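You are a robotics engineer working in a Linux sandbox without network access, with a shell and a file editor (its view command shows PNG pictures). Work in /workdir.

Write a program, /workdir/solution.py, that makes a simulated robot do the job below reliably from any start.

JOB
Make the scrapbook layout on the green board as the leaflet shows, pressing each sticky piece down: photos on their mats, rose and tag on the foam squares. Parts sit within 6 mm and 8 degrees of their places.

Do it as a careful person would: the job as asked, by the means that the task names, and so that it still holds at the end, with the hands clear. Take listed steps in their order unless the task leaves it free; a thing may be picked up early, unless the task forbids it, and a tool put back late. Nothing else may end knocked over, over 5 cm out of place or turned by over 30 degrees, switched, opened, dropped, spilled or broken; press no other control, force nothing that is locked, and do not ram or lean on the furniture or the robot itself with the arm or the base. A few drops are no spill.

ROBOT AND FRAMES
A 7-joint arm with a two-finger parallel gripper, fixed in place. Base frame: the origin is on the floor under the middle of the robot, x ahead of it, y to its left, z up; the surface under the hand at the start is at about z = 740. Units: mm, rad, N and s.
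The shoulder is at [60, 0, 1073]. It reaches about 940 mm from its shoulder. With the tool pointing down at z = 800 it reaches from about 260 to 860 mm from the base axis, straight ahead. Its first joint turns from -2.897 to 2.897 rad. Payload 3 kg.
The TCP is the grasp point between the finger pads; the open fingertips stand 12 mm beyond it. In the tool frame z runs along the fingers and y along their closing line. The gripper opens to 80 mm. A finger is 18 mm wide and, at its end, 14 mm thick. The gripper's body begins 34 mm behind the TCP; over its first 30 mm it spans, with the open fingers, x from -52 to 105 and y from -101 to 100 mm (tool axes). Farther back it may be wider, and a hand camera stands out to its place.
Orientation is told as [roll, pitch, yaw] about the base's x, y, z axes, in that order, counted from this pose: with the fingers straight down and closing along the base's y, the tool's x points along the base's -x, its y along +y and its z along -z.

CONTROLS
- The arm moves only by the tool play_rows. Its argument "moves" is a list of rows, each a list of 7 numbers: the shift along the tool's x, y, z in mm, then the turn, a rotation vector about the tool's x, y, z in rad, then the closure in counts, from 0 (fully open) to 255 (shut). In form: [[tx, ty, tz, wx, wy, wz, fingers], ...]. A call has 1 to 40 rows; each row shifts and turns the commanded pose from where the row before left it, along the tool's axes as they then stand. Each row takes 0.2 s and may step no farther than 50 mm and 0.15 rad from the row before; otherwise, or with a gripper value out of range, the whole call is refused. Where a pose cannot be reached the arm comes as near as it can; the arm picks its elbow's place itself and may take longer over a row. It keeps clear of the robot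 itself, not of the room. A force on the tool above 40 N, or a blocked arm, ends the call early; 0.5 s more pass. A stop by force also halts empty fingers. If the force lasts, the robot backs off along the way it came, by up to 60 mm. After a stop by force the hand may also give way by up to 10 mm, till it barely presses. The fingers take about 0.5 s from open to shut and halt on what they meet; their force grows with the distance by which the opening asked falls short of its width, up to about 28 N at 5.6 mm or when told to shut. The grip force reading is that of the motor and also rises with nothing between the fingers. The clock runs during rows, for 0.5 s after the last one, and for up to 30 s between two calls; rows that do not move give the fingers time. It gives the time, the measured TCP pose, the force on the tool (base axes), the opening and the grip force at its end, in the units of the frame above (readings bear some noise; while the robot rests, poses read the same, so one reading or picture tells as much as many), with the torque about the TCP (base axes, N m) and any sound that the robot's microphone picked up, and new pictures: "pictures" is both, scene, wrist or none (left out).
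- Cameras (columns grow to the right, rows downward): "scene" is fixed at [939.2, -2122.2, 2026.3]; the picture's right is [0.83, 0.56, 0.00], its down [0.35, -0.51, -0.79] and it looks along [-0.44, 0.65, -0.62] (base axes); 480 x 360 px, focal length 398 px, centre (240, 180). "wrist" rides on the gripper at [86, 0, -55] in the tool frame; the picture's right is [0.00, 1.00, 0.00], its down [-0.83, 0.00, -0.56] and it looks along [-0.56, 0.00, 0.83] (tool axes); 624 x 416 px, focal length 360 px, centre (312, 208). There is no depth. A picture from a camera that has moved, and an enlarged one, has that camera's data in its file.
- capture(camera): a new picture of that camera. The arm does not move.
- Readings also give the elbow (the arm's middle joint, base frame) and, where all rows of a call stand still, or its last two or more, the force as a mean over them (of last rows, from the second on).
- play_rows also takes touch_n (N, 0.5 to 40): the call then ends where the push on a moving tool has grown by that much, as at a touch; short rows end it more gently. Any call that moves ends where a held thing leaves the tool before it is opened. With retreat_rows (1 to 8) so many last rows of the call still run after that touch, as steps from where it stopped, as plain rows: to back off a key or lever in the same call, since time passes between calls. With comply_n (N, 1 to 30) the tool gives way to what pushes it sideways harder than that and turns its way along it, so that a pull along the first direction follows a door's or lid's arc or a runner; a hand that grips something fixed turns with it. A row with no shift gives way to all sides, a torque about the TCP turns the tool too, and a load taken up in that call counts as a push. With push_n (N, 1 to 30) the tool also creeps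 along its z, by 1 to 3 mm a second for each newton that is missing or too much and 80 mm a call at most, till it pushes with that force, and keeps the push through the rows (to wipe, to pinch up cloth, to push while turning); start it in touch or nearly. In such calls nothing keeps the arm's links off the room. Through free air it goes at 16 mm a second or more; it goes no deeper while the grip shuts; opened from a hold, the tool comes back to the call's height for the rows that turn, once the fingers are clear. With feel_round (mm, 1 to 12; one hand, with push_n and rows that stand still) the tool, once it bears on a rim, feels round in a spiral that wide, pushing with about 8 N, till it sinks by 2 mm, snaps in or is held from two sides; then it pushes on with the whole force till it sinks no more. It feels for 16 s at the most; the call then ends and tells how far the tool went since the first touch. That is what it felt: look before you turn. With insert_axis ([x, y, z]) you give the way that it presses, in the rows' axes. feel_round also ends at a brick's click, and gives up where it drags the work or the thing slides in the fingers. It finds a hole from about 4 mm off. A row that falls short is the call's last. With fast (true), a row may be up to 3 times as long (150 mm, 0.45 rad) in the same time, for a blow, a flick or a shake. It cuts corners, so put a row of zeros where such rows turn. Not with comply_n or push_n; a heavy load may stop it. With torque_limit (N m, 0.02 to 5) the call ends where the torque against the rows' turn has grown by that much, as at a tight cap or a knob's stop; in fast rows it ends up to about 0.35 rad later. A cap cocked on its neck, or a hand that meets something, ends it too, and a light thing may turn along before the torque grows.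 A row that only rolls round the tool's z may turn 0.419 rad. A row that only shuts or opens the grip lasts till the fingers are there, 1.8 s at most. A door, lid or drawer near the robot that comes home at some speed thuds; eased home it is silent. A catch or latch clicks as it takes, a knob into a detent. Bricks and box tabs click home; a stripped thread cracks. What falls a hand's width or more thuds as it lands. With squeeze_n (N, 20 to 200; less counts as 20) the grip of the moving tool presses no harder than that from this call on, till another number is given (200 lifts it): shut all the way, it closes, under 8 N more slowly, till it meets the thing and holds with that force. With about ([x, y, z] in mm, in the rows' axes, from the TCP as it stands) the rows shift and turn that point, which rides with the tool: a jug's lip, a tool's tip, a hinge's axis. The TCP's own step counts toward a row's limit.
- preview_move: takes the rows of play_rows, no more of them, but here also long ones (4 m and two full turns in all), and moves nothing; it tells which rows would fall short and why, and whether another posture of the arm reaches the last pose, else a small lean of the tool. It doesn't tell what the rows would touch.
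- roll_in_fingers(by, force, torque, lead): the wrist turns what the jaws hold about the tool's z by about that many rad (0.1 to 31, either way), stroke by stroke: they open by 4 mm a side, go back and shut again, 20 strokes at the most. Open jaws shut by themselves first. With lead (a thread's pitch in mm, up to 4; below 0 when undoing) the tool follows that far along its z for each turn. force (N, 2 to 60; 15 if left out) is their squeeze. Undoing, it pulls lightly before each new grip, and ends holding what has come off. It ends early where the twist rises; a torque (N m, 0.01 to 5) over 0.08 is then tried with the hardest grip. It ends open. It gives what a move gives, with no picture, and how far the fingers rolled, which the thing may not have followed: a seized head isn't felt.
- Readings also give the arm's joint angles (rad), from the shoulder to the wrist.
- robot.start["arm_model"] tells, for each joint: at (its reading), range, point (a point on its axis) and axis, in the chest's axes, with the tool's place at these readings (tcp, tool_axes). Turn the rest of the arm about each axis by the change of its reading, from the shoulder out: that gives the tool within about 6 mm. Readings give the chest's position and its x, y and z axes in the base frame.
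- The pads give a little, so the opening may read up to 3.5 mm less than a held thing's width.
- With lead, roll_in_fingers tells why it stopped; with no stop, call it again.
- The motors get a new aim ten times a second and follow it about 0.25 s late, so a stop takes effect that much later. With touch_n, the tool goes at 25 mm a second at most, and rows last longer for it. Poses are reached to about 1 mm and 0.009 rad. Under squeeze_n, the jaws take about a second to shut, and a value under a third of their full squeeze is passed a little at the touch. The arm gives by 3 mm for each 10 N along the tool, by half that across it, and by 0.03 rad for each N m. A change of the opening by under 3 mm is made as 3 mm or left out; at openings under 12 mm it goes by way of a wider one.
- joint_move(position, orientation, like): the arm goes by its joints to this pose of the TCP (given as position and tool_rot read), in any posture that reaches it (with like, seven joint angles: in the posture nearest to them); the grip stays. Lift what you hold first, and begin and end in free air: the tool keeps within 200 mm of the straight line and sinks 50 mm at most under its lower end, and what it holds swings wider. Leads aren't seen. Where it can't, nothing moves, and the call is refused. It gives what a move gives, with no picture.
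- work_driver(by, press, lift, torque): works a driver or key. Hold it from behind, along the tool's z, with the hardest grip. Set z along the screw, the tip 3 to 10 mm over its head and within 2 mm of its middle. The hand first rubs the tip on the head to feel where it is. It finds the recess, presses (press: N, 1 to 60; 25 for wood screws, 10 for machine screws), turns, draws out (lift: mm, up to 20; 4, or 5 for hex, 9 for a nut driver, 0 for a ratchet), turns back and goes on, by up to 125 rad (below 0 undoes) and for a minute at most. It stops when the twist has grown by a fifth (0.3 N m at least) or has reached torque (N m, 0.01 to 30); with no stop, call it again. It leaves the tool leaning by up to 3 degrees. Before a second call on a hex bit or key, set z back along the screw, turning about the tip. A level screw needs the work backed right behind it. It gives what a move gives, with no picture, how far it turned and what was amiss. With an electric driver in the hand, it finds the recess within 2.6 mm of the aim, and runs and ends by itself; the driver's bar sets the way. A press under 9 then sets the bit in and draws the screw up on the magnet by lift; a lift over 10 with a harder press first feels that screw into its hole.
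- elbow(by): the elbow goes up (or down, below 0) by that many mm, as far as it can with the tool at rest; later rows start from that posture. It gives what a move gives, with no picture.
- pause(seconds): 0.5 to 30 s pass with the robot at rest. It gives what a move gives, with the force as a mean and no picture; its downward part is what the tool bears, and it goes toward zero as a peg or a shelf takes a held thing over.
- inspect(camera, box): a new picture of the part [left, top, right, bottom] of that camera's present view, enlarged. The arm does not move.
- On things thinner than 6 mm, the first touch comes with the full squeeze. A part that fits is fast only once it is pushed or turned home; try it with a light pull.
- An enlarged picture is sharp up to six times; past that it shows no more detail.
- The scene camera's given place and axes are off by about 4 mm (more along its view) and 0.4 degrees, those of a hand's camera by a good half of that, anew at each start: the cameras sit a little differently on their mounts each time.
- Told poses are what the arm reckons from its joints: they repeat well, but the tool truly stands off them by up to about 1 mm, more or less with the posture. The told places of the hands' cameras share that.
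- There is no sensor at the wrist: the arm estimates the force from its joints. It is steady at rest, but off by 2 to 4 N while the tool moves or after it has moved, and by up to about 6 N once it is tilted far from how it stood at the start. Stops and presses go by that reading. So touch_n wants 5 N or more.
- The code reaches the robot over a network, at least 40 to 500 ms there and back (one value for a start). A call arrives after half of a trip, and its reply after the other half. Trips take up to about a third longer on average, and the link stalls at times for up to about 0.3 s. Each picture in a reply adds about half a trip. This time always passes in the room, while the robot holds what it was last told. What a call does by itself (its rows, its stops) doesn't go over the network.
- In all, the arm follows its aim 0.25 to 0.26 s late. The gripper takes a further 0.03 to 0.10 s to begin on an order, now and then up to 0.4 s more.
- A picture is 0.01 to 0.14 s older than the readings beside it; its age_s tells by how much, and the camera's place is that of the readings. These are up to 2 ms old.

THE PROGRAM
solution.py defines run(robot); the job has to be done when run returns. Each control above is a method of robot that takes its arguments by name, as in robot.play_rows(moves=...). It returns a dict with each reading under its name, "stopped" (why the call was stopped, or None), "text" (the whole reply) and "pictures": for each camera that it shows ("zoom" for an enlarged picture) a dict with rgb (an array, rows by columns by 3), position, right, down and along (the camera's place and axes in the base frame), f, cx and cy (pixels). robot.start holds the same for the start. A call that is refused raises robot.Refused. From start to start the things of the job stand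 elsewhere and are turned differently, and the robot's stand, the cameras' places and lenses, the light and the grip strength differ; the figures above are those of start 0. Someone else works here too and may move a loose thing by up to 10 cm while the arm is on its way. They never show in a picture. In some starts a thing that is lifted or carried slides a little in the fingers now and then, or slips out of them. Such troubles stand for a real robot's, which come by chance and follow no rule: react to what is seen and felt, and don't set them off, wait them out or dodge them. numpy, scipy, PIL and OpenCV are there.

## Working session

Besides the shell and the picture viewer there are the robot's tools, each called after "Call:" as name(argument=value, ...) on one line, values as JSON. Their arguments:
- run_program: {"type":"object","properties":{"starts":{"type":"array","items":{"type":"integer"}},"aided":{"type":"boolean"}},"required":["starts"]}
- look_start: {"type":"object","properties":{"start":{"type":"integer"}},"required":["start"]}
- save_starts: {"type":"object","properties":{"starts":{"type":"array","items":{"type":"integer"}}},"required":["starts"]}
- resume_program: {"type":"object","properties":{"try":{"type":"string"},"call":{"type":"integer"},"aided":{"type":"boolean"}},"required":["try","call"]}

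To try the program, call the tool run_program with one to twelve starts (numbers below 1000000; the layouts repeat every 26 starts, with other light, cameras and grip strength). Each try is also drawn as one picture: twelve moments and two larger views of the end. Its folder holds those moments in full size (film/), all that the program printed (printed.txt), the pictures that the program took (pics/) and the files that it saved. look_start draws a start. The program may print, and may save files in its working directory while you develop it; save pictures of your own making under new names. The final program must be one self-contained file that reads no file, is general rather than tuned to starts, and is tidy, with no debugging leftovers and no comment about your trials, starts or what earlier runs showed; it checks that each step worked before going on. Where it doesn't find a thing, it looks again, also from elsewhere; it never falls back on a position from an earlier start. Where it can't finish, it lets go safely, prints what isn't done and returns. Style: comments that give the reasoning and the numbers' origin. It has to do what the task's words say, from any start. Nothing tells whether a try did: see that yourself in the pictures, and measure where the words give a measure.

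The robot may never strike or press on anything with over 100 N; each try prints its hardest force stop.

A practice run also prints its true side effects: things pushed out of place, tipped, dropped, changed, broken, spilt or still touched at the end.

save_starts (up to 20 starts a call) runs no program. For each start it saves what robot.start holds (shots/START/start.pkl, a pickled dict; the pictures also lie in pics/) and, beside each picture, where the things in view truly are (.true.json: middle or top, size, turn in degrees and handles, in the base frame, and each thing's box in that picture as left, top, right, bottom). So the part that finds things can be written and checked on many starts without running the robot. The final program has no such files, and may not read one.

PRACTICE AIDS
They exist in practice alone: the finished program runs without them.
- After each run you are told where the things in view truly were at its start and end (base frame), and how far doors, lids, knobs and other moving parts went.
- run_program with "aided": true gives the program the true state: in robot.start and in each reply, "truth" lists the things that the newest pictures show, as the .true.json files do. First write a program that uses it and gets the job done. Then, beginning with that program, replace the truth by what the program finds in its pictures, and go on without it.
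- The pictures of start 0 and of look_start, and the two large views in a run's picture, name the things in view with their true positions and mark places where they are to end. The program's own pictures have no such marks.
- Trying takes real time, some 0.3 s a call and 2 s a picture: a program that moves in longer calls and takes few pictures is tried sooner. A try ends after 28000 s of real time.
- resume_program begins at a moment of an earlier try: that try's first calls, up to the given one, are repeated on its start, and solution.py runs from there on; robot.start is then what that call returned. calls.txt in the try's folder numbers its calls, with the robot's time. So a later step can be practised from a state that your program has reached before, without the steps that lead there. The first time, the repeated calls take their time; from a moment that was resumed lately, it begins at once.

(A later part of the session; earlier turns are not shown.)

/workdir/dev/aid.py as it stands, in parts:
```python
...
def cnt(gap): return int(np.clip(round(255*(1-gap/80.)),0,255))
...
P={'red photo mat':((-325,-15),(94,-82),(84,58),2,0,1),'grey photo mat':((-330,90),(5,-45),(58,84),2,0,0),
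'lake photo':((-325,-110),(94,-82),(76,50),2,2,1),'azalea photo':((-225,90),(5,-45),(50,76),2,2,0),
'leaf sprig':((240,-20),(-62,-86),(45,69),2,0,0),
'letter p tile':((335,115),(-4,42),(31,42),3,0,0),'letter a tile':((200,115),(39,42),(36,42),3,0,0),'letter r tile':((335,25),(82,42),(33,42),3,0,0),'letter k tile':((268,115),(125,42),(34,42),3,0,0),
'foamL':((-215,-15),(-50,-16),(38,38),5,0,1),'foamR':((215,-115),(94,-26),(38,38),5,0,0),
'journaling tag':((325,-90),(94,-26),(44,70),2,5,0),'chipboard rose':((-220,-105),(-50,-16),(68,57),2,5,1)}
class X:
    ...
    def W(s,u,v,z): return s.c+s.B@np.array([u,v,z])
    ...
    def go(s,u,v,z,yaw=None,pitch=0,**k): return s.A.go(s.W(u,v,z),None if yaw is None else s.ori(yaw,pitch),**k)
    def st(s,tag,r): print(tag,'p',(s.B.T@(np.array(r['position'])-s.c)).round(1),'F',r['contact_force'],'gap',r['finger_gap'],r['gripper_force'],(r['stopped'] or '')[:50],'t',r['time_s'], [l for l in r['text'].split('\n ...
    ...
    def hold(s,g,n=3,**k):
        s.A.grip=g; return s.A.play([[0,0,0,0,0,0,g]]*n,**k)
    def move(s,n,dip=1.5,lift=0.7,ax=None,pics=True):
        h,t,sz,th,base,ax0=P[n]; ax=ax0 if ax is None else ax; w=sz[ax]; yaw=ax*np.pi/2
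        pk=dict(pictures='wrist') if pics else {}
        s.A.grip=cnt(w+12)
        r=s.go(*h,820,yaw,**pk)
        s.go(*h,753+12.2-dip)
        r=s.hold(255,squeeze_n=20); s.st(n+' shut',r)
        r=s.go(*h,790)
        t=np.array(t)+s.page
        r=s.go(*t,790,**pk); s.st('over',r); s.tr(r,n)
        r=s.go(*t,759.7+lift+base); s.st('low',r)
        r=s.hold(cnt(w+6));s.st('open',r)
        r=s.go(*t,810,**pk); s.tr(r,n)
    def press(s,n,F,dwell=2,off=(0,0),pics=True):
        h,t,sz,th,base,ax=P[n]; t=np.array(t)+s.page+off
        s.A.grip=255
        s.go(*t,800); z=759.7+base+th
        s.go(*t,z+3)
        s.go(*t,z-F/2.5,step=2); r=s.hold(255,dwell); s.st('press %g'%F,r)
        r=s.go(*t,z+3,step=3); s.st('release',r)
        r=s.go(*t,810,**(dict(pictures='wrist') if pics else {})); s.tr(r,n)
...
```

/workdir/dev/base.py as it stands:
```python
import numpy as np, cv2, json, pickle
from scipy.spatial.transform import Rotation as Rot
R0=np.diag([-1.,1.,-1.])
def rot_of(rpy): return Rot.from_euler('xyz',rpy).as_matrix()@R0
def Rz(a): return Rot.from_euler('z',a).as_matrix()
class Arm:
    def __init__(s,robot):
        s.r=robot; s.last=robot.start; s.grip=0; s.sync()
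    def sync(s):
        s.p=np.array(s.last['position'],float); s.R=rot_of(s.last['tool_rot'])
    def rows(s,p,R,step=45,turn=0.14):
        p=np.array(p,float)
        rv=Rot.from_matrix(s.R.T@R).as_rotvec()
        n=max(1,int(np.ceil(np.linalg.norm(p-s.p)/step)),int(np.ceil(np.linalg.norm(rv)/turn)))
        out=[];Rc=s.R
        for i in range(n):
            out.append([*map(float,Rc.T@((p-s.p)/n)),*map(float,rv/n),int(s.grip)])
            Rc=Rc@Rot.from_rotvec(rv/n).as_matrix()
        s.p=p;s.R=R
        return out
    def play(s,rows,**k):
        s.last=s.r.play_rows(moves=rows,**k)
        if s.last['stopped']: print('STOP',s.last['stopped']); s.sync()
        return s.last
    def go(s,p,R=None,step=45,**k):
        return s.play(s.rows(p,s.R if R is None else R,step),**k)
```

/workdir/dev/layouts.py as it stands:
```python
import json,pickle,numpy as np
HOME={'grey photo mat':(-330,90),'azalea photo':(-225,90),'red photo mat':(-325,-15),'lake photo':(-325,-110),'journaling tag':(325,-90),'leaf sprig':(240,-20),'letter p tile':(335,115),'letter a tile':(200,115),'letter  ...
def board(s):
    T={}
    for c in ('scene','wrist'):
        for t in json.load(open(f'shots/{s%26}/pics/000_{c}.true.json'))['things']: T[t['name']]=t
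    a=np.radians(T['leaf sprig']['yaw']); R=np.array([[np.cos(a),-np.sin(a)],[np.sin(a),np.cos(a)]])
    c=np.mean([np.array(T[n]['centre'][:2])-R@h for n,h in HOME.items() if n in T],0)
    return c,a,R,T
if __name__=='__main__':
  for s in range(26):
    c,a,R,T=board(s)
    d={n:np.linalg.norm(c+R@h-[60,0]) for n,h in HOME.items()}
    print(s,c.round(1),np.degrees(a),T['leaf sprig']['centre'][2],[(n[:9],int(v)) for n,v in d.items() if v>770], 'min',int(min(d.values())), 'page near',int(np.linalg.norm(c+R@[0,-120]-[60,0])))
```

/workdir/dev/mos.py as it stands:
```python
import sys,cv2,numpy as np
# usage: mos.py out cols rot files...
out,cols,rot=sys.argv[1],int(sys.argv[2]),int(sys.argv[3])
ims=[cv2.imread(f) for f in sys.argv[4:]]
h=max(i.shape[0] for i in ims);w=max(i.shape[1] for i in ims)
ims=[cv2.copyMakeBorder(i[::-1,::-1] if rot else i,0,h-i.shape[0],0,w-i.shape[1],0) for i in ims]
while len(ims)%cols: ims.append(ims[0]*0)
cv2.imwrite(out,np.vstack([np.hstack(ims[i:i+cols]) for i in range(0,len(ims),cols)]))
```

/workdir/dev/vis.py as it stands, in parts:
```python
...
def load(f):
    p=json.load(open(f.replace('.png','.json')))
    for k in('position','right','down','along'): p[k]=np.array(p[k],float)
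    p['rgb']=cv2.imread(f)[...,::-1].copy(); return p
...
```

```bash
cd /workdir; R=$(ls -d runs/*|tail -1); cat $R/printed.txt
```

```text
red photo mat shut p [-325.1  -14.8  764.2] F [-0.8, 0.1, -0.3] gap 57.1 17.7  t 6.8 []
over p [ 93.8 -82.9 790.2] F [-1.7, 0.6, -1.2] gap 57.1 17.7  t 10.2 []
   TRUE red photo mat [ 93.8 -83.1 781. ] 0.0 0 [779.0, 782.0] {}
   TRUE facing page [ -0.2  -0.4 747. ] 0.0 0 [746.0, 747.0] {}
low p [ 93.8 -82.  761.2] F [-2.7, 1.7, -0.1] gap 57.1 17.5  t 11.1 []
open p [ 93.8 -82.4 760.7] F [-1.9, 1.6, 0.0] gap 64.1 0.1  t 12.3 []
   TRUE red photo mat [ 94.5 -82.4 748. ] 0.0 0 [747.0, 749.0] {}
   TRUE facing page [ -0.2  -0.4 747. ] 0.0 0 [746.0, 747.0] {}
shove p [  94.  -123.   761.1] F [-1.7, -0.5, 0.9] gap 0.0 22.2  t 16.9 []
   TRUE red photo mat [ 93.8 -80.3 748. ] 0.0 0 [747.0, 749.0] {}
   TRUE facing page [ -0.2  -0.4 747. ] 0.0 0 [746.0, 747.0] {}
press 2 p [ 94.  -82.8 761.8] F [-2.1, 0.4, -0.3] gap 0.0 21.0  t 22.5 []
release p [ 93.6 -82.6 765.6] F [-0.4, 1.2, -2.3] gap 0.0 22.3  t 23.5 []
   TRUE red photo mat [ 93.8 -80.3 748. ] 0.0 0 [747.0, 749.0] {}
   TRUE facing page [ -0.2  -0.4 747. ] 0.0 0 [746.0, 747.0] {}
shove p [ 93.5 -44.7 761.3] F [0.3, 1.1, -0.9] gap 0.0 22.1  t 27.9 []
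   TRUE red photo mat [ 93.1 -86.6 748. ] -1.0 0 [747.0, 749.0] {}
   TRUE facing page [  0.5  -5.3 747. ] -1.0 0 [746.0, 747.0] {}
press 4 p [ 94.  -87.8 761.6] F [-2.1, -0.9, 1.1] gap 0.0 22.2  t 33.6 []
release p [ 94.6 -88.  765.8] F [-1.1, 0.3, -1.7] gap 0.0 22.1  t 34.6 []
   TRUE red photo mat [ 93.1 -86.6 748. ] -1.0 0 [747.0, 749.0] {}
   TRUE facing page [  0.5  -5.3 747. ] -1.0 0 [746.0, 747.0] {}
shove p [  94.1 -125.2  761.2] F [-2.2, -0.6, -1.1] gap 0.0 21.6  t 39.1 []
   TRUE red photo mat [ 93.8 -83.1 748. ] 0.0 0 [747.0, 749.0] {}
   TRUE facing page [ -0.2  -1.8 747. ] 0.0 0 [746.0, 747.0] {}
press 7 p [ 93.7 -84.1 761.7] F [-2.8, -0.7, 6.1] gap 0.0 22.0  t 45.0 []
release p [ 93.4 -83.9 765.6] F [-1.3, 0.0, -0.7] gap 0.0 22.0  t 46.0 []
   TRUE red photo mat [ 94.5 -82.4 748. ] 0.0 0 [747.0, 749.0] {}
   TRUE facing page [ -0.2  -1.8 747. ] 0.0 0 [746.0, 747.0] {}
shove p [ 93.5 -46.  761.2] F [-1.3, 0.8, -0.2] gap 0.0 22.1  t 50.5 []
   TRUE red photo mat [ 93.1 -88.  748. ] -1.0 0 [747.0, 749.0] {}
   TRUE facing page [  0.5  -6.7 747. ] -1.0 0 [746.0, 747.0] {}
press 10 p [ 94.2 -89.2 761.4] F [-2.6, -1.5, 11.0] gap 0.0 21.9  t 56.4 []
release p [ 94.1 -89.2 765.3] F [-0.7, -0.2, 0.4] gap 0.0 21.8  t 57.6 []
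   TRUE red photo mat [ 93.1 -88.  748. ] -1.0 0 [747.0, 749.0] {}
   TRUE facing page [ -0.2  -6.  747. ] -1.0 0 [746.0, 747.0] {}
shove p [  94.2 -126.1  760.1] F [-2.7, -0.4, 0.3] gap 0.0 22.0  t 62.1 []
   TRUE red photo mat [ 93.8 -83.1 748. ] 0.0 0 [747.0, 749.0] {}
   TRUE facing page [ -0.2  -3.2 747. ] 0.0 0 [746.0, 747.0] {}
press 15 p [ 94.1 -84.6 761.4] F [-1.4, -1.7, 14.0] gap 0.0 21.6  t 68.2 []
release p [ 93.5 -85.7 764.9] F [-2.0, 0.4, 0.0] gap 0.0 21.5  t 69.5 []
   TRUE red photo mat [ 93.8 -83.1 748. ] 0.0 0 [747.0, 749.0] {}
   TRUE facing page [ -0.2  -3.2 747. ] 0.0 0 [746.0, 747.0] {}
shove p [ 93.9 -47.2 760.7] F [-2.1, 0.0, -0.3] gap 0.0 21.7  t 73.9 []
   TRUE red photo mat [ 91.7 -89.4 748. ] -1.0 0 [747.0, 749.0] {}
   TRUE facing page [ -0.2  -7.4 747. ] -1.0 0 [746.0, 747.0] {}
press 22 p [ 94.  -89.2 761.4] F [-6.0, -2.8, 23.3] gap 0.0 21.9  t 80.2 []
release p [ 94.2 -89.1 764.7] F [-2.5, 0.1, -0.8] gap 0.0 21.9  t 81.7 []
   TRUE red photo mat [ 92.4 -88.7 748. ] -1.0 0 [747.0, 749.0] {}
   TRUE facing page [ -0.2  -7.4 747. ] -1.0 0 [746.0, 747.0] {}
shove p [  94.1 -127.6  759.7] F [-1.2, -0.5, -0.1] gap 0.0 22.1  t 86.1 []
   TRUE red photo mat [ 93.1 -85.2 748. ] -1.0 0 [747.0, 749.0] {}
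   TRUE facing page [ -0.9  -3.9 747. ] 0.0 0 [746.0, 747.0] {}
```

```bash
cd /workdir; python3 - <<'E'
s=open('dev/aid.py').read()
s=s.replace("def move(s,n,dip=1.5,lift=0.7,ax=None,pics=True):","def move(s,n,dip=1.5,lift=0.7,ax=None,pics=True,floor=None):")
s=s.replace("r=s.go(*t,759.7+lift+base); s.st('low',r)","z=759.7+lift+(base if floor is None else floor); s.go(*t,z+3); r=s.go(*t,z); s.st('low',r)")
open('dev/aid.py','w').write(s)
E
cat dev/base.py dev/aid.py > solution.py; cat >> solution.py <<'E'
def run(robot):
    x=X(robot,(339.4,410.1),-45)
    for n in P:
        k={}
        if n[:8] in('letter a','letter r','letter k'): k=dict(floor=3,dip=0.5)
        if n.startswith('foam'): k=dict(dip=-1,floor=0.3)
        if n in('journaling tag','chipboard rose'): k=dict(floor=3.5)
        x.move(n,**k)
        x.press(n,12)
    x.A.grip=0
    x.go(0,-10,1000,0,0.55,pictures='wrist')
    robot.inspect(camera='wrist',box=[100,20,520,330])
E
```

```text
(no output)
```

Call:
run_program(starts=[0], aided=true)

```text
start 0: the program ran to its end; ended at 251 s after 197 calls; force stops 0; side effects: none; picture: runs/008_start0/film.png
truly, at the start (base frame, mm): grey photo mat middle [170.0, 707.0, 754.0], turned -45.0 degrees; azalea photo middle [244.0, 633.0, 754.0], turned -45.0 degrees; red photo mat middle [99.0, 629.0, 754.0], turned -45.0 degrees; lake photo middle [32.0, 562.0, 754.0], turned -45.0 degrees; large foam square middle [410.0, 177.0, 755.0], turned -45.0 degrees; journaling tag middle [506.0, 117.0, 754.0], turned -45.0 degrees; leaf sprig middle [495.0, 226.0, 754.0], turned -45.0 degrees; letter p tile middle [658.0, 255.0, 754.0], turned -45.0 degrees; letter a tile middle [562.0, 350.0, 754.0], turned -45.0 degrees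; letter r tile middle [594.0, 191.0, 754.0], turned -45.0 degrees; letter k tile middle [610.0, 302.0, 754.0], turned -45.0 degrees; facing page middle [339.0, 410.0, 747.0], turned -45.0 degrees; green project board middle [339.0, 410.0, 746.0], turned -45.0 degrees; scrapbook layout leaflet middle [567.0, 632.0, 873.0], turned -51.0 degrees
truly, at the end (base frame, mm): grey photo mat middle [314.0, 376.0, 748.0], turned -45.0 degrees; azalea photo middle [314.0, 377.0, 750.0], turned -45.0 degrees; red photo mat middle [350.0, 287.0, 748.0], turned -45.0 degrees; lake photo middle [351.0, 288.0, 750.0], turned -45.0 degrees; chipboard rose middle [294.0, 436.0, 753.0], turned -45.0 degrees; journaling tag middle [390.0, 328.0, 754.0], turned -45.0 degrees; leaf sprig middle [237.0, 395.0, 748.0], turned -45.0 degrees; letter p tile middle [369.0, 445.0, 749.0], turned -45.0 degrees; letter r tile middle [429.0, 385.0, 749.0], turned -45.0 degrees; letter k tile middle [460.0, 354.0, 749.0], turned -44.0 degrees; facing page middle [341.0, 412.0, 747.0], turned -45.0 degrees; green project board middle [340.0, 410.0, 746.0], turned -45.0 degrees; scrapbook layout leaflet middle [567.0, 632.0, 873.0], turned -51.0 degrees
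1 -23.  779. ] 0.0 0 [777.0, 782.0] {}
   TRUE facing page [ -0.2   2.5 747. ] 0.0 0 [746.0, 747.0] {}
low p [ 94.  -24.  761.1] F [-1.4, 1.1, -0.4] gap 27.5 15.8  t 202.8 []
open p [ 94.1 -24.  761.1] F [-1.3, 1.0, -0.5] gap 43.5 0.2  t 204.2 []
   TRUE large foam square [-49.7 -14.5 750. ] 0.0 0 [747.0, 752.0] {}
   TRUE large foam square [ 94.5 -23.  750. ] 0.0 0 [747.0, 752.0] {}
   TRUE facing page [ -0.2   2.5 747. ] 0.0 0 [746.0, 747.0] {}
press 12 p [ 93.3 -23.6 764.5] F [-3.8, -1.4, 10.1] gap 0.0 12.7  t 209.3 []
release p [ 93.5 -23.5 767.7] F [-2.7, 0.0, -0.8] gap 0.0 12.7  t 210.5 []
   TRUE large foam square [-49.7 -14.5 750. ] 0.0 0 [747.0, 752.0] {}
   TRUE large foam square [ 94.5 -23.  750. ] 0.0 0 [747.0, 752.0] {}
   TRUE facing page [ -0.2   2.5 747. ] 0.0 0 [746.0, 747.0] {}
journaling tag shut p [324.9 -90.7 764.5] F [-1.9, 1.6, 0.4] gap 43.2 18.2  t 215.8 []
over p [ 92.8 -24.1 790.4] F [-1.3, -1.1, -1.0] gap 43.2 18.0  t 218.5 []
   TRUE journaling tag [ 93.1 -23.  780. ] 0.0 0 [779.0, 781.0] {}
   TRUE facing page [ -0.2   2.5 747. ] 0.0 0 [746.0, 747.0] {}
low p [ 94.5 -24.  764.1] F [-1.2, 0.8, -0.1] gap 43.2 18.0  t 220.1 []
open p [ 94.5 -23.9 764.4] F [-1.3, 0.8, 0.1] gap 50.2 0.0  t 221.5 []
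   TRUE journaling tag [ 94.5 -23.  754. ] 0.0 0 [752.0, 755.0] {}
   TRUE facing page [ -0.2   2.5 747. ] 0.0 0 [746.0, 747.0] {}
press 12 p [ 93.3 -23.6 766.4] F [-2.6, -1.2, 11.5] gap 0.6 0.0  t 226.6 []
release p [ 93.5 -23.9 770.2] F [-1.3, 2.2, 0.7] gap 0.6 0.1  t 227.8 []
   TRUE journaling tag [ 93.8 -22.3 754. ] 0.0 0 [752.0, 755.0] {}
   TRUE facing page [ -0.2   2.5 747. ] 0.0 0 [746.0, 747.0] {}
chipboard rose shut p [-219.9 -105.2  763.2] F [-1.2, 0.4, 0.7] gap 55.7 16.0  t 234.9 []
over p [-50.4 -13.6 790.1] F [-3.2, 1.2, -0.1] gap 55.7 16.8  t 237.3 []
   TRUE chipboard rose [-51.1 -13.1 781. ] 0.0 0 [780.0, 782.0] {}
   TRUE facing page [ -0.2   2.5 747. ] 0.0 0 [746.0, 747.0] {}
low p [-49.8 -13.4 764.4] F [-1.2, 1.9, 0.4] gap 55.7 17.1  t 238.9 []
open p [-49.8 -13.4 764. ] F [-1.8, 2.0, 0.7] gap 62.9 0.0  t 240.3 []
   TRUE chipboard rose [-50.4 -13.8 753. ] 0.0 0 [752.0, 754.0] {}
   TRUE facing page [ -0.2   2.5 747. ] 0.0 0 [746.0, 747.0] {}
press 12 p [-49.8 -14.  766.6] F [-2.8, -2.9, 9.9] gap 0.0 0.0  t 245.5 []
release p [-49.6 -14.1 769.5] F [-1.6, 1.3, -0.6] gap 0.0 0.1  t 246.7 []
   TRUE chipboard rose [-50.4 -13.8 753. ] 0.0 0 [752.0, 754.0] {}
   TRUE facing page [ -0.2   2.5 747. ] 0.0 0 [746.0, 747.0] {}
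```

```bash
cd /workdir; R=$(ls -d runs/*|tail -1); grep -v 'TRUE facing' $R/printed.txt | cut -c1-110; python3 dev/mos.py pics/a.png 3 1 $(ls $R/pics/*.png | tail -n 18)
```

```text
red photo mat shut p [-325.1  -14.8  764.2] F [-0.8, 0.1, -0.3] gap 57.1 17.7  t 6.8 []
over p [ 93.8 -82.9 790.2] F [-1.7, 0.6, -1.2] gap 57.1 17.7  t 10.2 []
   TRUE red photo mat [ 93.8 -83.1 781. ] 0.0 0 [779.0, 782.0] {}
low p [ 93.7 -82.5 761.5] F [-1.0, 0.7, 1.3] gap 57.1 18.4  t 11.9 []
open p [ 93.7 -82.5 761.5] F [-1.1, 0.7, 1.3] gap 64.1 0.0  t 13.1 []
   TRUE red photo mat [ 94.5 -82.4 748. ] 0.0 0 [747.0, 749.0] {}
press 12 p [ 93.6 -82.3 761.3] F [-3.9, -1.3, 12.4] gap 0.0 21.9  t 18.8 []
release p [ 93.8 -82.3 766.4] F [-2.3, 0.4, -0.3] gap 0.0 22.7  t 20.0 []
   TRUE red photo mat [ 94.5 -82.4 748. ] 0.0 0 [747.0, 749.0] {}
grey photo mat shut p [-329.9   90.1  763.9] F [-2.3, -0.2, 0.0] gap 57.1 16.8  t 27.0 []
over p [  6.2 -45.  790.4] F [-1.0, 0.2, -1.5] gap 57.1 16.4  t 30.2 []
   TRUE grey photo mat [  6.2 -44.9 781. ] 0.0 0 [780.0, 782.0] {}
low p [  5.8 -44.8 761.4] F [-1.8, 0.0, 0.5] gap 57.1 16.8  t 31.9 []
open p [  5.8 -44.8 761.3] F [-1.8, -0.3, -0.3] gap 64.1 0.1  t 33.1 []
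   TRUE grey photo mat [  6.2 -44.9 748. ] 0.0 0 [747.0, 749.0] {}
press 12 p [  4.9 -45.4 761.5] F [-2.9, -2.3, 10.9] gap 0.0 17.9  t 38.3 []
release p [  5.2 -45.4 765.4] F [-1.6, 0.6, -0.6] gap 0.0 18.0  t 39.5 []
   TRUE grey photo mat [  5.4 -44.2 748. ] 0.0 0 [747.0, 749.0] {}
lake photo shut p [-324.9 -110.5  764. ] F [-2.0, 0.5, -0.4] gap 49.0 18.2  t 46.5 []
over p [ 94.4 -82.4 790.4] F [-1.6, -0.7, -0.5] gap 49.0 18.7  t 49.9 []
   TRUE lake photo [ 94.5 -82.4 780. ] 0.0 0 [779.0, 781.0] {}
low p [ 94.5 -81.3 763.4] F [0.2, 0.7, 0.6] gap 49.0 18.7  t 51.5 []
open p [ 94.4 -81.4 762.4] F [0.1, 0.1, 0.5] gap 56.0 0.0  t 53.0 []
   TRUE lake photo [ 94.5 -81.  750. ] 0.0 0 [749.0, 751.0] {}
press 12 p [ 94.  -81.3 763.3] F [-5.0, -2.0, 11.8] gap 0.0 21.8  t 58.5 []
release p [ 94.1 -81.7 766.9] F [-1.9, -0.6, -0.7] gap 0.0 21.9  t 59.7 []
   TRUE lake photo [ 94.5 -81.  750. ] 0.0 0 [749.0, 751.0] {}
azalea photo shut p [-224.6   89.7  764.3] F [-3.0, -0.4, 0.5] gap 49.0 17.3  t 66.3 []
over p [  5.7 -44.5 790.6] F [-0.7, 1.5, 0.0] gap 49.0 18.4  t 69.0 []
   TRUE azalea photo [  5.4 -44.2 780. ] 0.0 0 [779.0, 781.0] {}
low p [  5.2 -44.3 762.6] F [-1.6, -0.8, 0.5] gap 49.0 17.6  t 70.7 []
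open p [  5.2 -44.3 762.6] F [-1.6, -0.9, 0.5] gap 56.0 0.0  t 71.9 []
   TRUE azalea photo [  4.7 -43.5 750. ] 0.0 0 [749.0, 751.0] {}
press 12 p [  5.2 -44.5 763.3] F [-2.8, -1.8, 10.7] gap 0.0 0.1  t 77.6 []
release p [  4.9 -44.6 766.9] F [-2.6, 1.6, 0.6] gap 0.0 0.1  t 78.8 []
   TRUE azalea photo [  4.7 -43.5 750. ] 0.0 0 [749.0, 751.0] {}
leaf sprig shut p [240.3 -20.6 764.4] F [-1.0, -0.3, -0.3] gap 43.8 18.5  t 84.2 []
over p [-62.4 -85.8 791.2] F [-0.3, -0.5, -0.3] gap 43.8 17.7  t 87.0 []
   TRUE leaf sprig [-62.4 -85.2 781. ] 0.0 0 [780.0, 782.0] {}
low p [-62.  -85.8 761.3] F [-2.7, -0.3, 0.0] gap 43.8 18.1  t 88.6 []
open p [-61.9 -85.7 761.5] F [-3.2, -0.5, 0.2] gap 50.8 0.0  t 90.0 []
   TRUE leaf sprig [-61.  -85.2 748. ] 0.0 0 [747.0, 749.0] {}
press 12 p [-61.7 -85.1 761.4] F [-2.5, -3.0, 12.4] gap 0.0 15.6  t 95.6 []
release p [-61.9 -85.1 765.4] F [-0.7, -0.6, -0.2] gap 0.0 15.6  t 96.8 []
   TRUE leaf sprig [-61.7 -84.5 748. ] 0.0 0 [747.0, 749.0] {}
letter p tile shut p [335.  114.3 764.9] F [-1.1, 0.3, -0.1] gap 29.9 17.2  t 103.5 []
over p [ -3.2  42.9 791.9] F [-0.9, -0.9, -0.2] gap 29.6 18.1  t 106.5 []
   TRUE letter p tile [ -3.7  44.2 781. ] 0.0 0 [780.0, 783.0] {}
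low p [ -3.3  42.8 761.8] F [-1.8, 0.1, -1.2] gap 29.6 18.2  t 108.3 []
open p [ -3.3  42.6 761.9] F [-1.9, 0.1, -1.1] gap 36.8 0.1  t 109.8 []
   TRUE letter p tile [ -3.7  44.2 749. ] 0.0 0 [747.0, 750.0] {}
press 12 p [ -3.2  43.6 762.6] F [-3.0, -1.8, 7.9] gap 0.0 16.8  t 115.5 []
release p [ -3.3  43.3 767.1] F [-1.4, 0.6, -0.8] gap 0.0 16.9  t 116.7 []
   TRUE letter p tile [ -3.7  44.2 749. ] 0.0 0 [747.0, 750.0] {}
letter a tile shut p [200.6 114.3 765.9] F [0.0, 1.0, 1.3] gap 35.1 17.6  t 121.8 []
STOP stopped in row 1: the held thing left the tool; the commanded pose is now the measured one
over p [ 38.7  43.1 789.6] F [-1.6, -1.4, -1.3] gap 0.0 21.6  t 124.5 []
   TRUE letter a tile [199.9 114.9 754. ] 0.0 0 [753.0, 756.0] {}
low p [ 39.4  43.6 763. ] F [-1.3, 0.1, -1.2] gap 0.0 22.0  t 126.1 []
open p [ 39.4  43.6 763.1] F [-1.3, 0.1, -1.2] gap 42.3 0.1  t 127.6 []
   TRUE letter a tile [199.9 114.9 754. ] 0.0 0 [753.0, 756.0] {}
press 12 p [ 39.4  43.9 759.7] F [-1.9, -0.9, 3.0] gap 0.0 22.0  t 133.2 []
release p [ 39.3  44.  765.7] F [-3.3, 0.3, -0.2] gap 0.0 21.5  t 134.5 []
   TRUE letter a tile [199.9 114.9 754. ] 0.0 0 [753.0, 756.0] {}
letter r tile shut p [335.4  24.5 764.6] F [-1.4, 0.4, -0.1] gap 31.9 16.0  t 140.7 []
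over p [ 82.3  43.6 790.7] F [-1.6, -2.1, -1.1] gap 31.9 16.6  t 143.4 []
   TRUE letter r tile [ 82.5  44.2 781. ] 0.0 0 [779.0, 782.0] {}
low p [ 82.   43.8 763.7] F [-1.7, 1.8, -0.2] gap 31.9 16.7  t 145.1 []
open p [ 82.   43.7 763.6] F [-1.7, 1.8, -0.2] gap 38.9 0.1  t 146.5 []
   TRUE letter r tile [ 81.8  43.5 749. ] 0.0 0 [747.0, 750.0] {}
press 12 p [ 81.8  43.8 762.3] F [-3.5, -2.7, 10.0] gap 0.0 5.9  t 152.1 []
release p [ 81.7  43.7 765.8] F [-2.9, 0.4, -0.5] gap 0.0 5.8  t 153.3 []
   TRUE letter r tile [ 81.8  44.9 749. ] 0.0 0 [747.0, 750.0] {}
letter k tile shut p [267.6 114.6 765.4] F [-2.3, 0.6, -0.7] gap 33.1 16.7  t 159.9 []
over p [125.1  43.1 790.9] F [-0.4, 0.9, 0.2] gap 33.1 17.1  t 162.1 []
   TRUE letter k tile [124.9  44.2 780. ] 1.0 0 [778.0, 781.0] {}
low p [125.4  43.8 764.1] F [-1.5, -0.3, -0.7] gap 33.1 16.8  t 163.8 []
open p [125.4  43.7 764.1] F [-1.5, -0.4, -0.6] gap 40.3 0.0  t 165.0 []
   TRUE letter k tile [124.9  44.2 749. ] 1.0 0 [747.0, 750.0] {}
press 12 p [125.4  43.6 762.5] F [-4.8, -2.4, 10.3] gap 0.0 7.9  t 170.6 []
release p [125.3  43.7 766.3] F [-2.6, -1.1, 0.9] gap 0.0 8.2  t 171.9 []
   TRUE letter k tile [124.9  44.2 749. ] 1.0 0 [747.0, 750.0] {}
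foamL shut p [-215.4  -15.6  766.9] F [-0.4, 1.0, 2.4] gap 27.5 16.4  t 179.7 []
over p [-49.6 -14.1 790.6] F [-2.4, -0.2, -0.6] gap 27.5 16.2  t 181.9 []
   TRUE large foam square [-49.  -13.8 780. ] 0.0 1 [777.0, 782.0] {}
low p [-49.9 -14.4 761.2] F [-2.0, -0.2, 0.4] gap 27.5 16.1  t 183.6 []
open p [-49.9 -14.2 761.4] F [-1.2, 0.4, 1.1] gap 43.5 0.0  t 185.0 []
   TRUE large foam square [-49.7 -14.5 750. ] 0.0 0 [747.0, 752.0] {}
press 12 p [-49.3 -14.6 764.7] F [-3.7, -2.2, 9.9] gap 0.0 14.9  t 190.5 []
release p [-49.4 -14.8 767.8] F [-2.2, 0.1, -1.1] gap 0.0 14.7  t 191.7 []
   TRUE large foam square [-49.7 -14.5 750. ] 0.0 0 [747.0, 752.0] {}
foamR shut p [ 215.3 -115.9  766.6] F [-0.7, -0.4, -0.3] gap 27.5 16.3  t 198.8 []
over p [ 93.3 -24.  790.2] F [-0.9, -0.3, -0.4] gap 27.5 16.0  t 201.1 []
   TRUE large foam square [ 93.1 -23.  779. ] 0.0 0 [777.0, 782.0] {}
low p [ 94.  -24.  761.1] F [-1.4, 1.1, -0.4] gap 27.5 15.8  t 202.8 []
open p [ 94.1 -24.  761.1] F [-1.3, 1.0, -0.5] gap 43.5 0.2  t 204.2 []
   TRUE large foam square [-49.7 -14.5 750. ] 0.0 0 [747.0, 752.0] {}
   TRUE large foam square [ 94.5 -23.  750. ] 0.0 0 [747.0, 752.0] {}
press 12 p [ 93.3 -23.6 764.5] F [-3.8, -1.4, 10.1] gap 0.0 12.7  t 209.3 []
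release p [ 93.5 -23.5 767.7] F [-2.7, 0.0, -0.8] gap 0.0 12.7  t 210.5 []
   TRUE large foam square [-49.7 -14.5 750. ] 0.0 0 [747.0, 752.0] {}
   TRUE large foam square [ 94.5 -23.  750. ] 0.0 0 [747.0, 752.0] {}
journaling tag shut p [324.9 -90.7 764.5] F [-1.9, 1.6, 0.4] gap 43.2 18.2  t 215.8 []
over p [ 92.8 -24.1 790.4] F [-1.3, -1.1, -1.0] gap 43.2 18.0  t 218.5 []
   TRUE journaling tag [ 93.1 -23.  780. ] 0.0 0 [779.0, 781.0] {}
low p [ 94.5 -24.  764.1] F [-1.2, 0.8, -0.1] gap 43.2 18.0  t 220.1 []
open p [ 94.5 -23.9 764.4] F [-1.3, 0.8, 0.1] gap 50.2 0.0  t 221.5 []
   TRUE journaling tag [ 94.5 -23.  754. ] 0.0 0 [752.0, 755.0] {}
press 12 p [ 93.3 -23.6 766.4] F [-2.6, -1.2, 11.5] gap 0.6 0.0  t 226.6 []
release p [ 93.5 -23.9 770.2] F [-1.3, 2.2, 0.7] gap 0.6 0.1  t 227.8 []
   TRUE journaling tag [ 93.8 -22.3 754. ] 0.0 0 [752.0, 755.0] {}
chipboard rose shut p [-219.9 -105.2  763.2] F [-1.2, 0.4, 0.7] gap 55.7 16.0  t 234.9 []
over p [-50.4 -13.6 790.1] F [-3.2, 1.2, -0.1] gap 55.7 16.8  t 237.3 []
   TRUE chipboard rose [-51.1 -13.1 781. ] 0.0 0 [780.0, 782.0] {}
low p [-49.8 -13.4 764.4] F [-1.2, 1.9, 0.4] gap 55.7 17.1  t 238.9 []
open p [-49.8 -13.4 764. ] F [-1.8, 2.0, 0.7] gap 62.9 0.0  t 240.3 []
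   TRUE chipboard rose [-50.4 -13.8 753. ] 0.0 0 [752.0, 754.0] {}
press 12 p [-49.8 -14.  766.6] F [-2.8, -2.9, 9.9] gap 0.0 0.0  t 245.5 []
release p [-49.6 -14.1 769.5] F [-1.6, 1.3, -0.6] gap 0.0 0.1  t 246.7 []
   TRUE chipboard rose [-50.4 -13.8 753. ] 0.0 0 [752.0, 754.0] {}
```

View /workdir/pics/a.png

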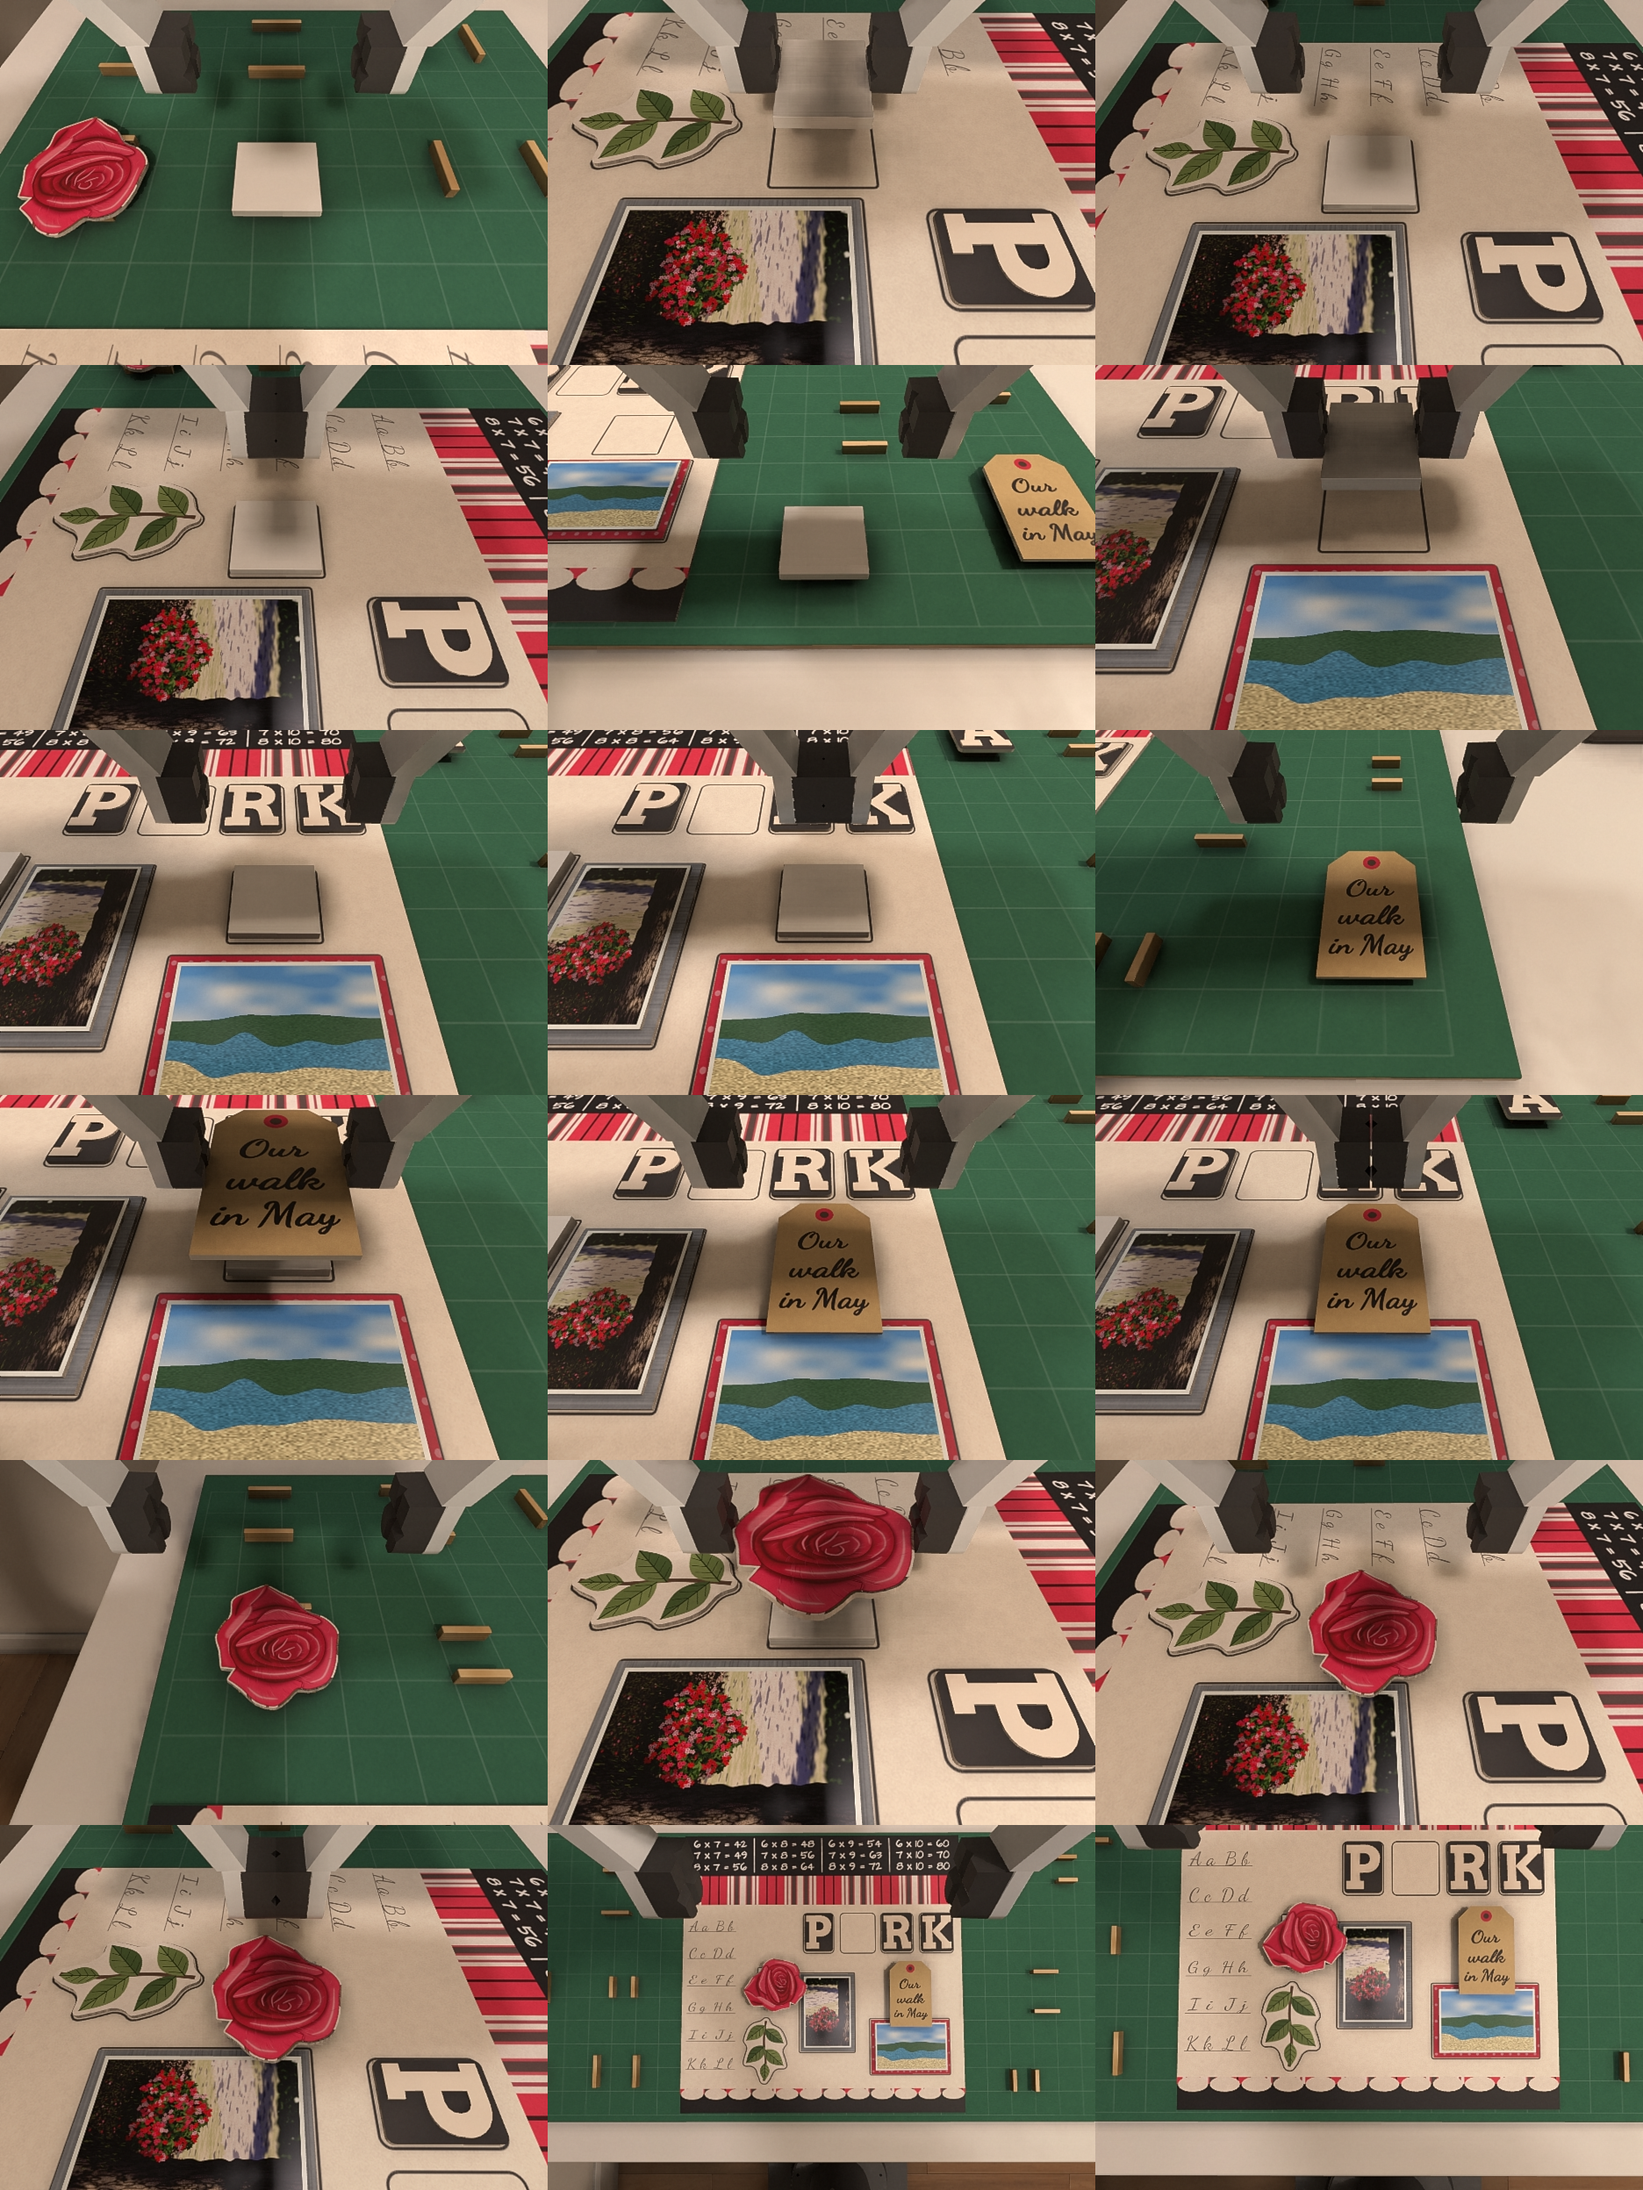

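```bash
cd /workdir; python3 - <<'E' > dev/boards.py
import sys; sys.path.insert(0,'dev')
from layouts import *
print('BOARDS=',{tuple(round(v) for v in pickle.load(open(f'shots/{s}/start.pkl','rb'))['position'][:2]):(board(s)[0].round(1).tolist(),round(np.degrees(board(s)[1]))) for s in range(26)})
E
cat dev/base.py dev/aid.py dev/boards.py > solution.py; cat >> solution.py <<'E'
def run(robot):
    p=np.array(robot.start['position'][:2])
    c,a=BOARDS[min(BOARDS,key=lambda k:np.linalg.norm(p-k))]
    x=X(robot,c,a); A=x.A
    known={}
    for n in P: known[n]=np.array([*P[n][0],753+P[n][3]/2,0,0.])
    known['facing page']=np.array([0,0,747,0,0.]); known['green project board']=np.array([0,0,746,0,0.])
    def upd(r,quiet=None):
        for t in r['truth']:
            q=np.array([*(x.B.T@(np.array(t['centre'])-x.c)),(t['yaw']-a+180)%360-180,t['tilt']]); n=t['name']
            if n=='large foam square':
                n=min(('foamL','foamR'),key=lambda k:np.linalg.norm(known[k][:2]-q[:2]) if k!=quiet else min(np.linalg.norm(known[k][:2]-q[:2]),np.linalg.norm(P[k][1]-q[:2])))
            if n in known and n!=quiet and np.abs(q-known[n]).max()>2.5: print('  MOVED',n,known[n],'->',q,'t',r['time_s'])
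            known[n]=q
    def go(*aa,quiet=None,**k):
        r=x.go(*aa,**k)
        if 'pictures' in k: upd(r,quiet)
        if r['stopped']: x.st('   at',r)
        return r
    go(0,-10,1100,0,0.55,pictures='wrist')
    for n in P:
        h,t,sz,th,base,ax=P[n]; w=sz[ax]
        for attempt in range(4):
            A.grip=cnt(w+14)
            q=known[n].copy()
            pitch=-0.2 if np.linalg.norm(x.W(*q[:2],0)[:2]-[60,0])>785 else 0
            yaw=ax*np.pi/2
            go(*q[:2],830,yaw+np.radians(q[3]),pitch,pictures='wrist')
            if np.linalg.norm(q[:2]-known[n][:2])>2.5: continue
            bottom=q[2]-th/2
            z=max(bottom+12.2-2,758.9)+9*abs(pitch)
            off=np.array([0,12*pitch])
            go(*(q[:2]+off),z+3); go(*(q[:2]+off),z)
            r=x.hold(255 if th<5 else cnt(32),squeeze_n=20)
            if abs(r['finger_gap']-(w-1 if th<5 else 32))>2: x.st('odd grip '+n,r)
            r=go(*q[:2],790)
            if not r['stopped']:
                pg=known['facing page']; tt=pg[:2]+Rz(np.radians(pg[3]))[:2,:2]@t
                r=go(*(tt+off),790,yaw+np.radians(pg[3]),pitch,pictures='wrist',quiet=n)
            if r['stopped'] or r['finger_gap']<10:
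                print('lost',n); A.grip=0; go(*(x.B.T@(A.p-x.c))[:2],900,pictures='wrist'); print(known[n]); continue
            e=known[n]
            if np.linalg.norm(e[:2]-tt)>2.5 or abs(e[3]-pg[3])>1.5 or e[4]>1.5 or abs(e[2]-(790-z+q[2]))>2: print('  SLID',n,e,'want',tt,790-z+q[2])
            pg=known['facing page']; t2=pg[:2]+Rz(np.radians(pg[3]))[:2,:2]@t
            tt=tt+(t2-e[:2])
            floor=3 if n[:8] in('letter a','letter r','letter k') else 3.5 if base==5 else base
            go(*(tt+off),763.5+floor+9*abs(pitch)); go(*(tt+off),760.5+floor+9*abs(pitch))
            x.hold(cnt(w+6))
            go(*t2,810,yaw,0,pictures='wrist',quiet=n)
            print(n,'placed',known[n][:2]-t2,known[n][2:])
            x.page=pg[:2]; A.grip=255
            zz=759.7+base+th
            A.play(A.rows(x.W(*t2,800),A.R)+[[0,0,0,0,0,0,255]]*2+A.rows(x.W(*t2,zz+3),A.R)+A.rows(x.W(*t2,zz-5),A.R,3)+[[0,0,0,0,0,0,255]]*3+A.rows(x.W(*t2,zz+3),A.R,3)+A.rows(x.W(*t2,810),A.R))
            break
    A.grip=0
    go(0,-10,1100,0,0.55,pictures='wrist')
E
```

```text
(no output)
```

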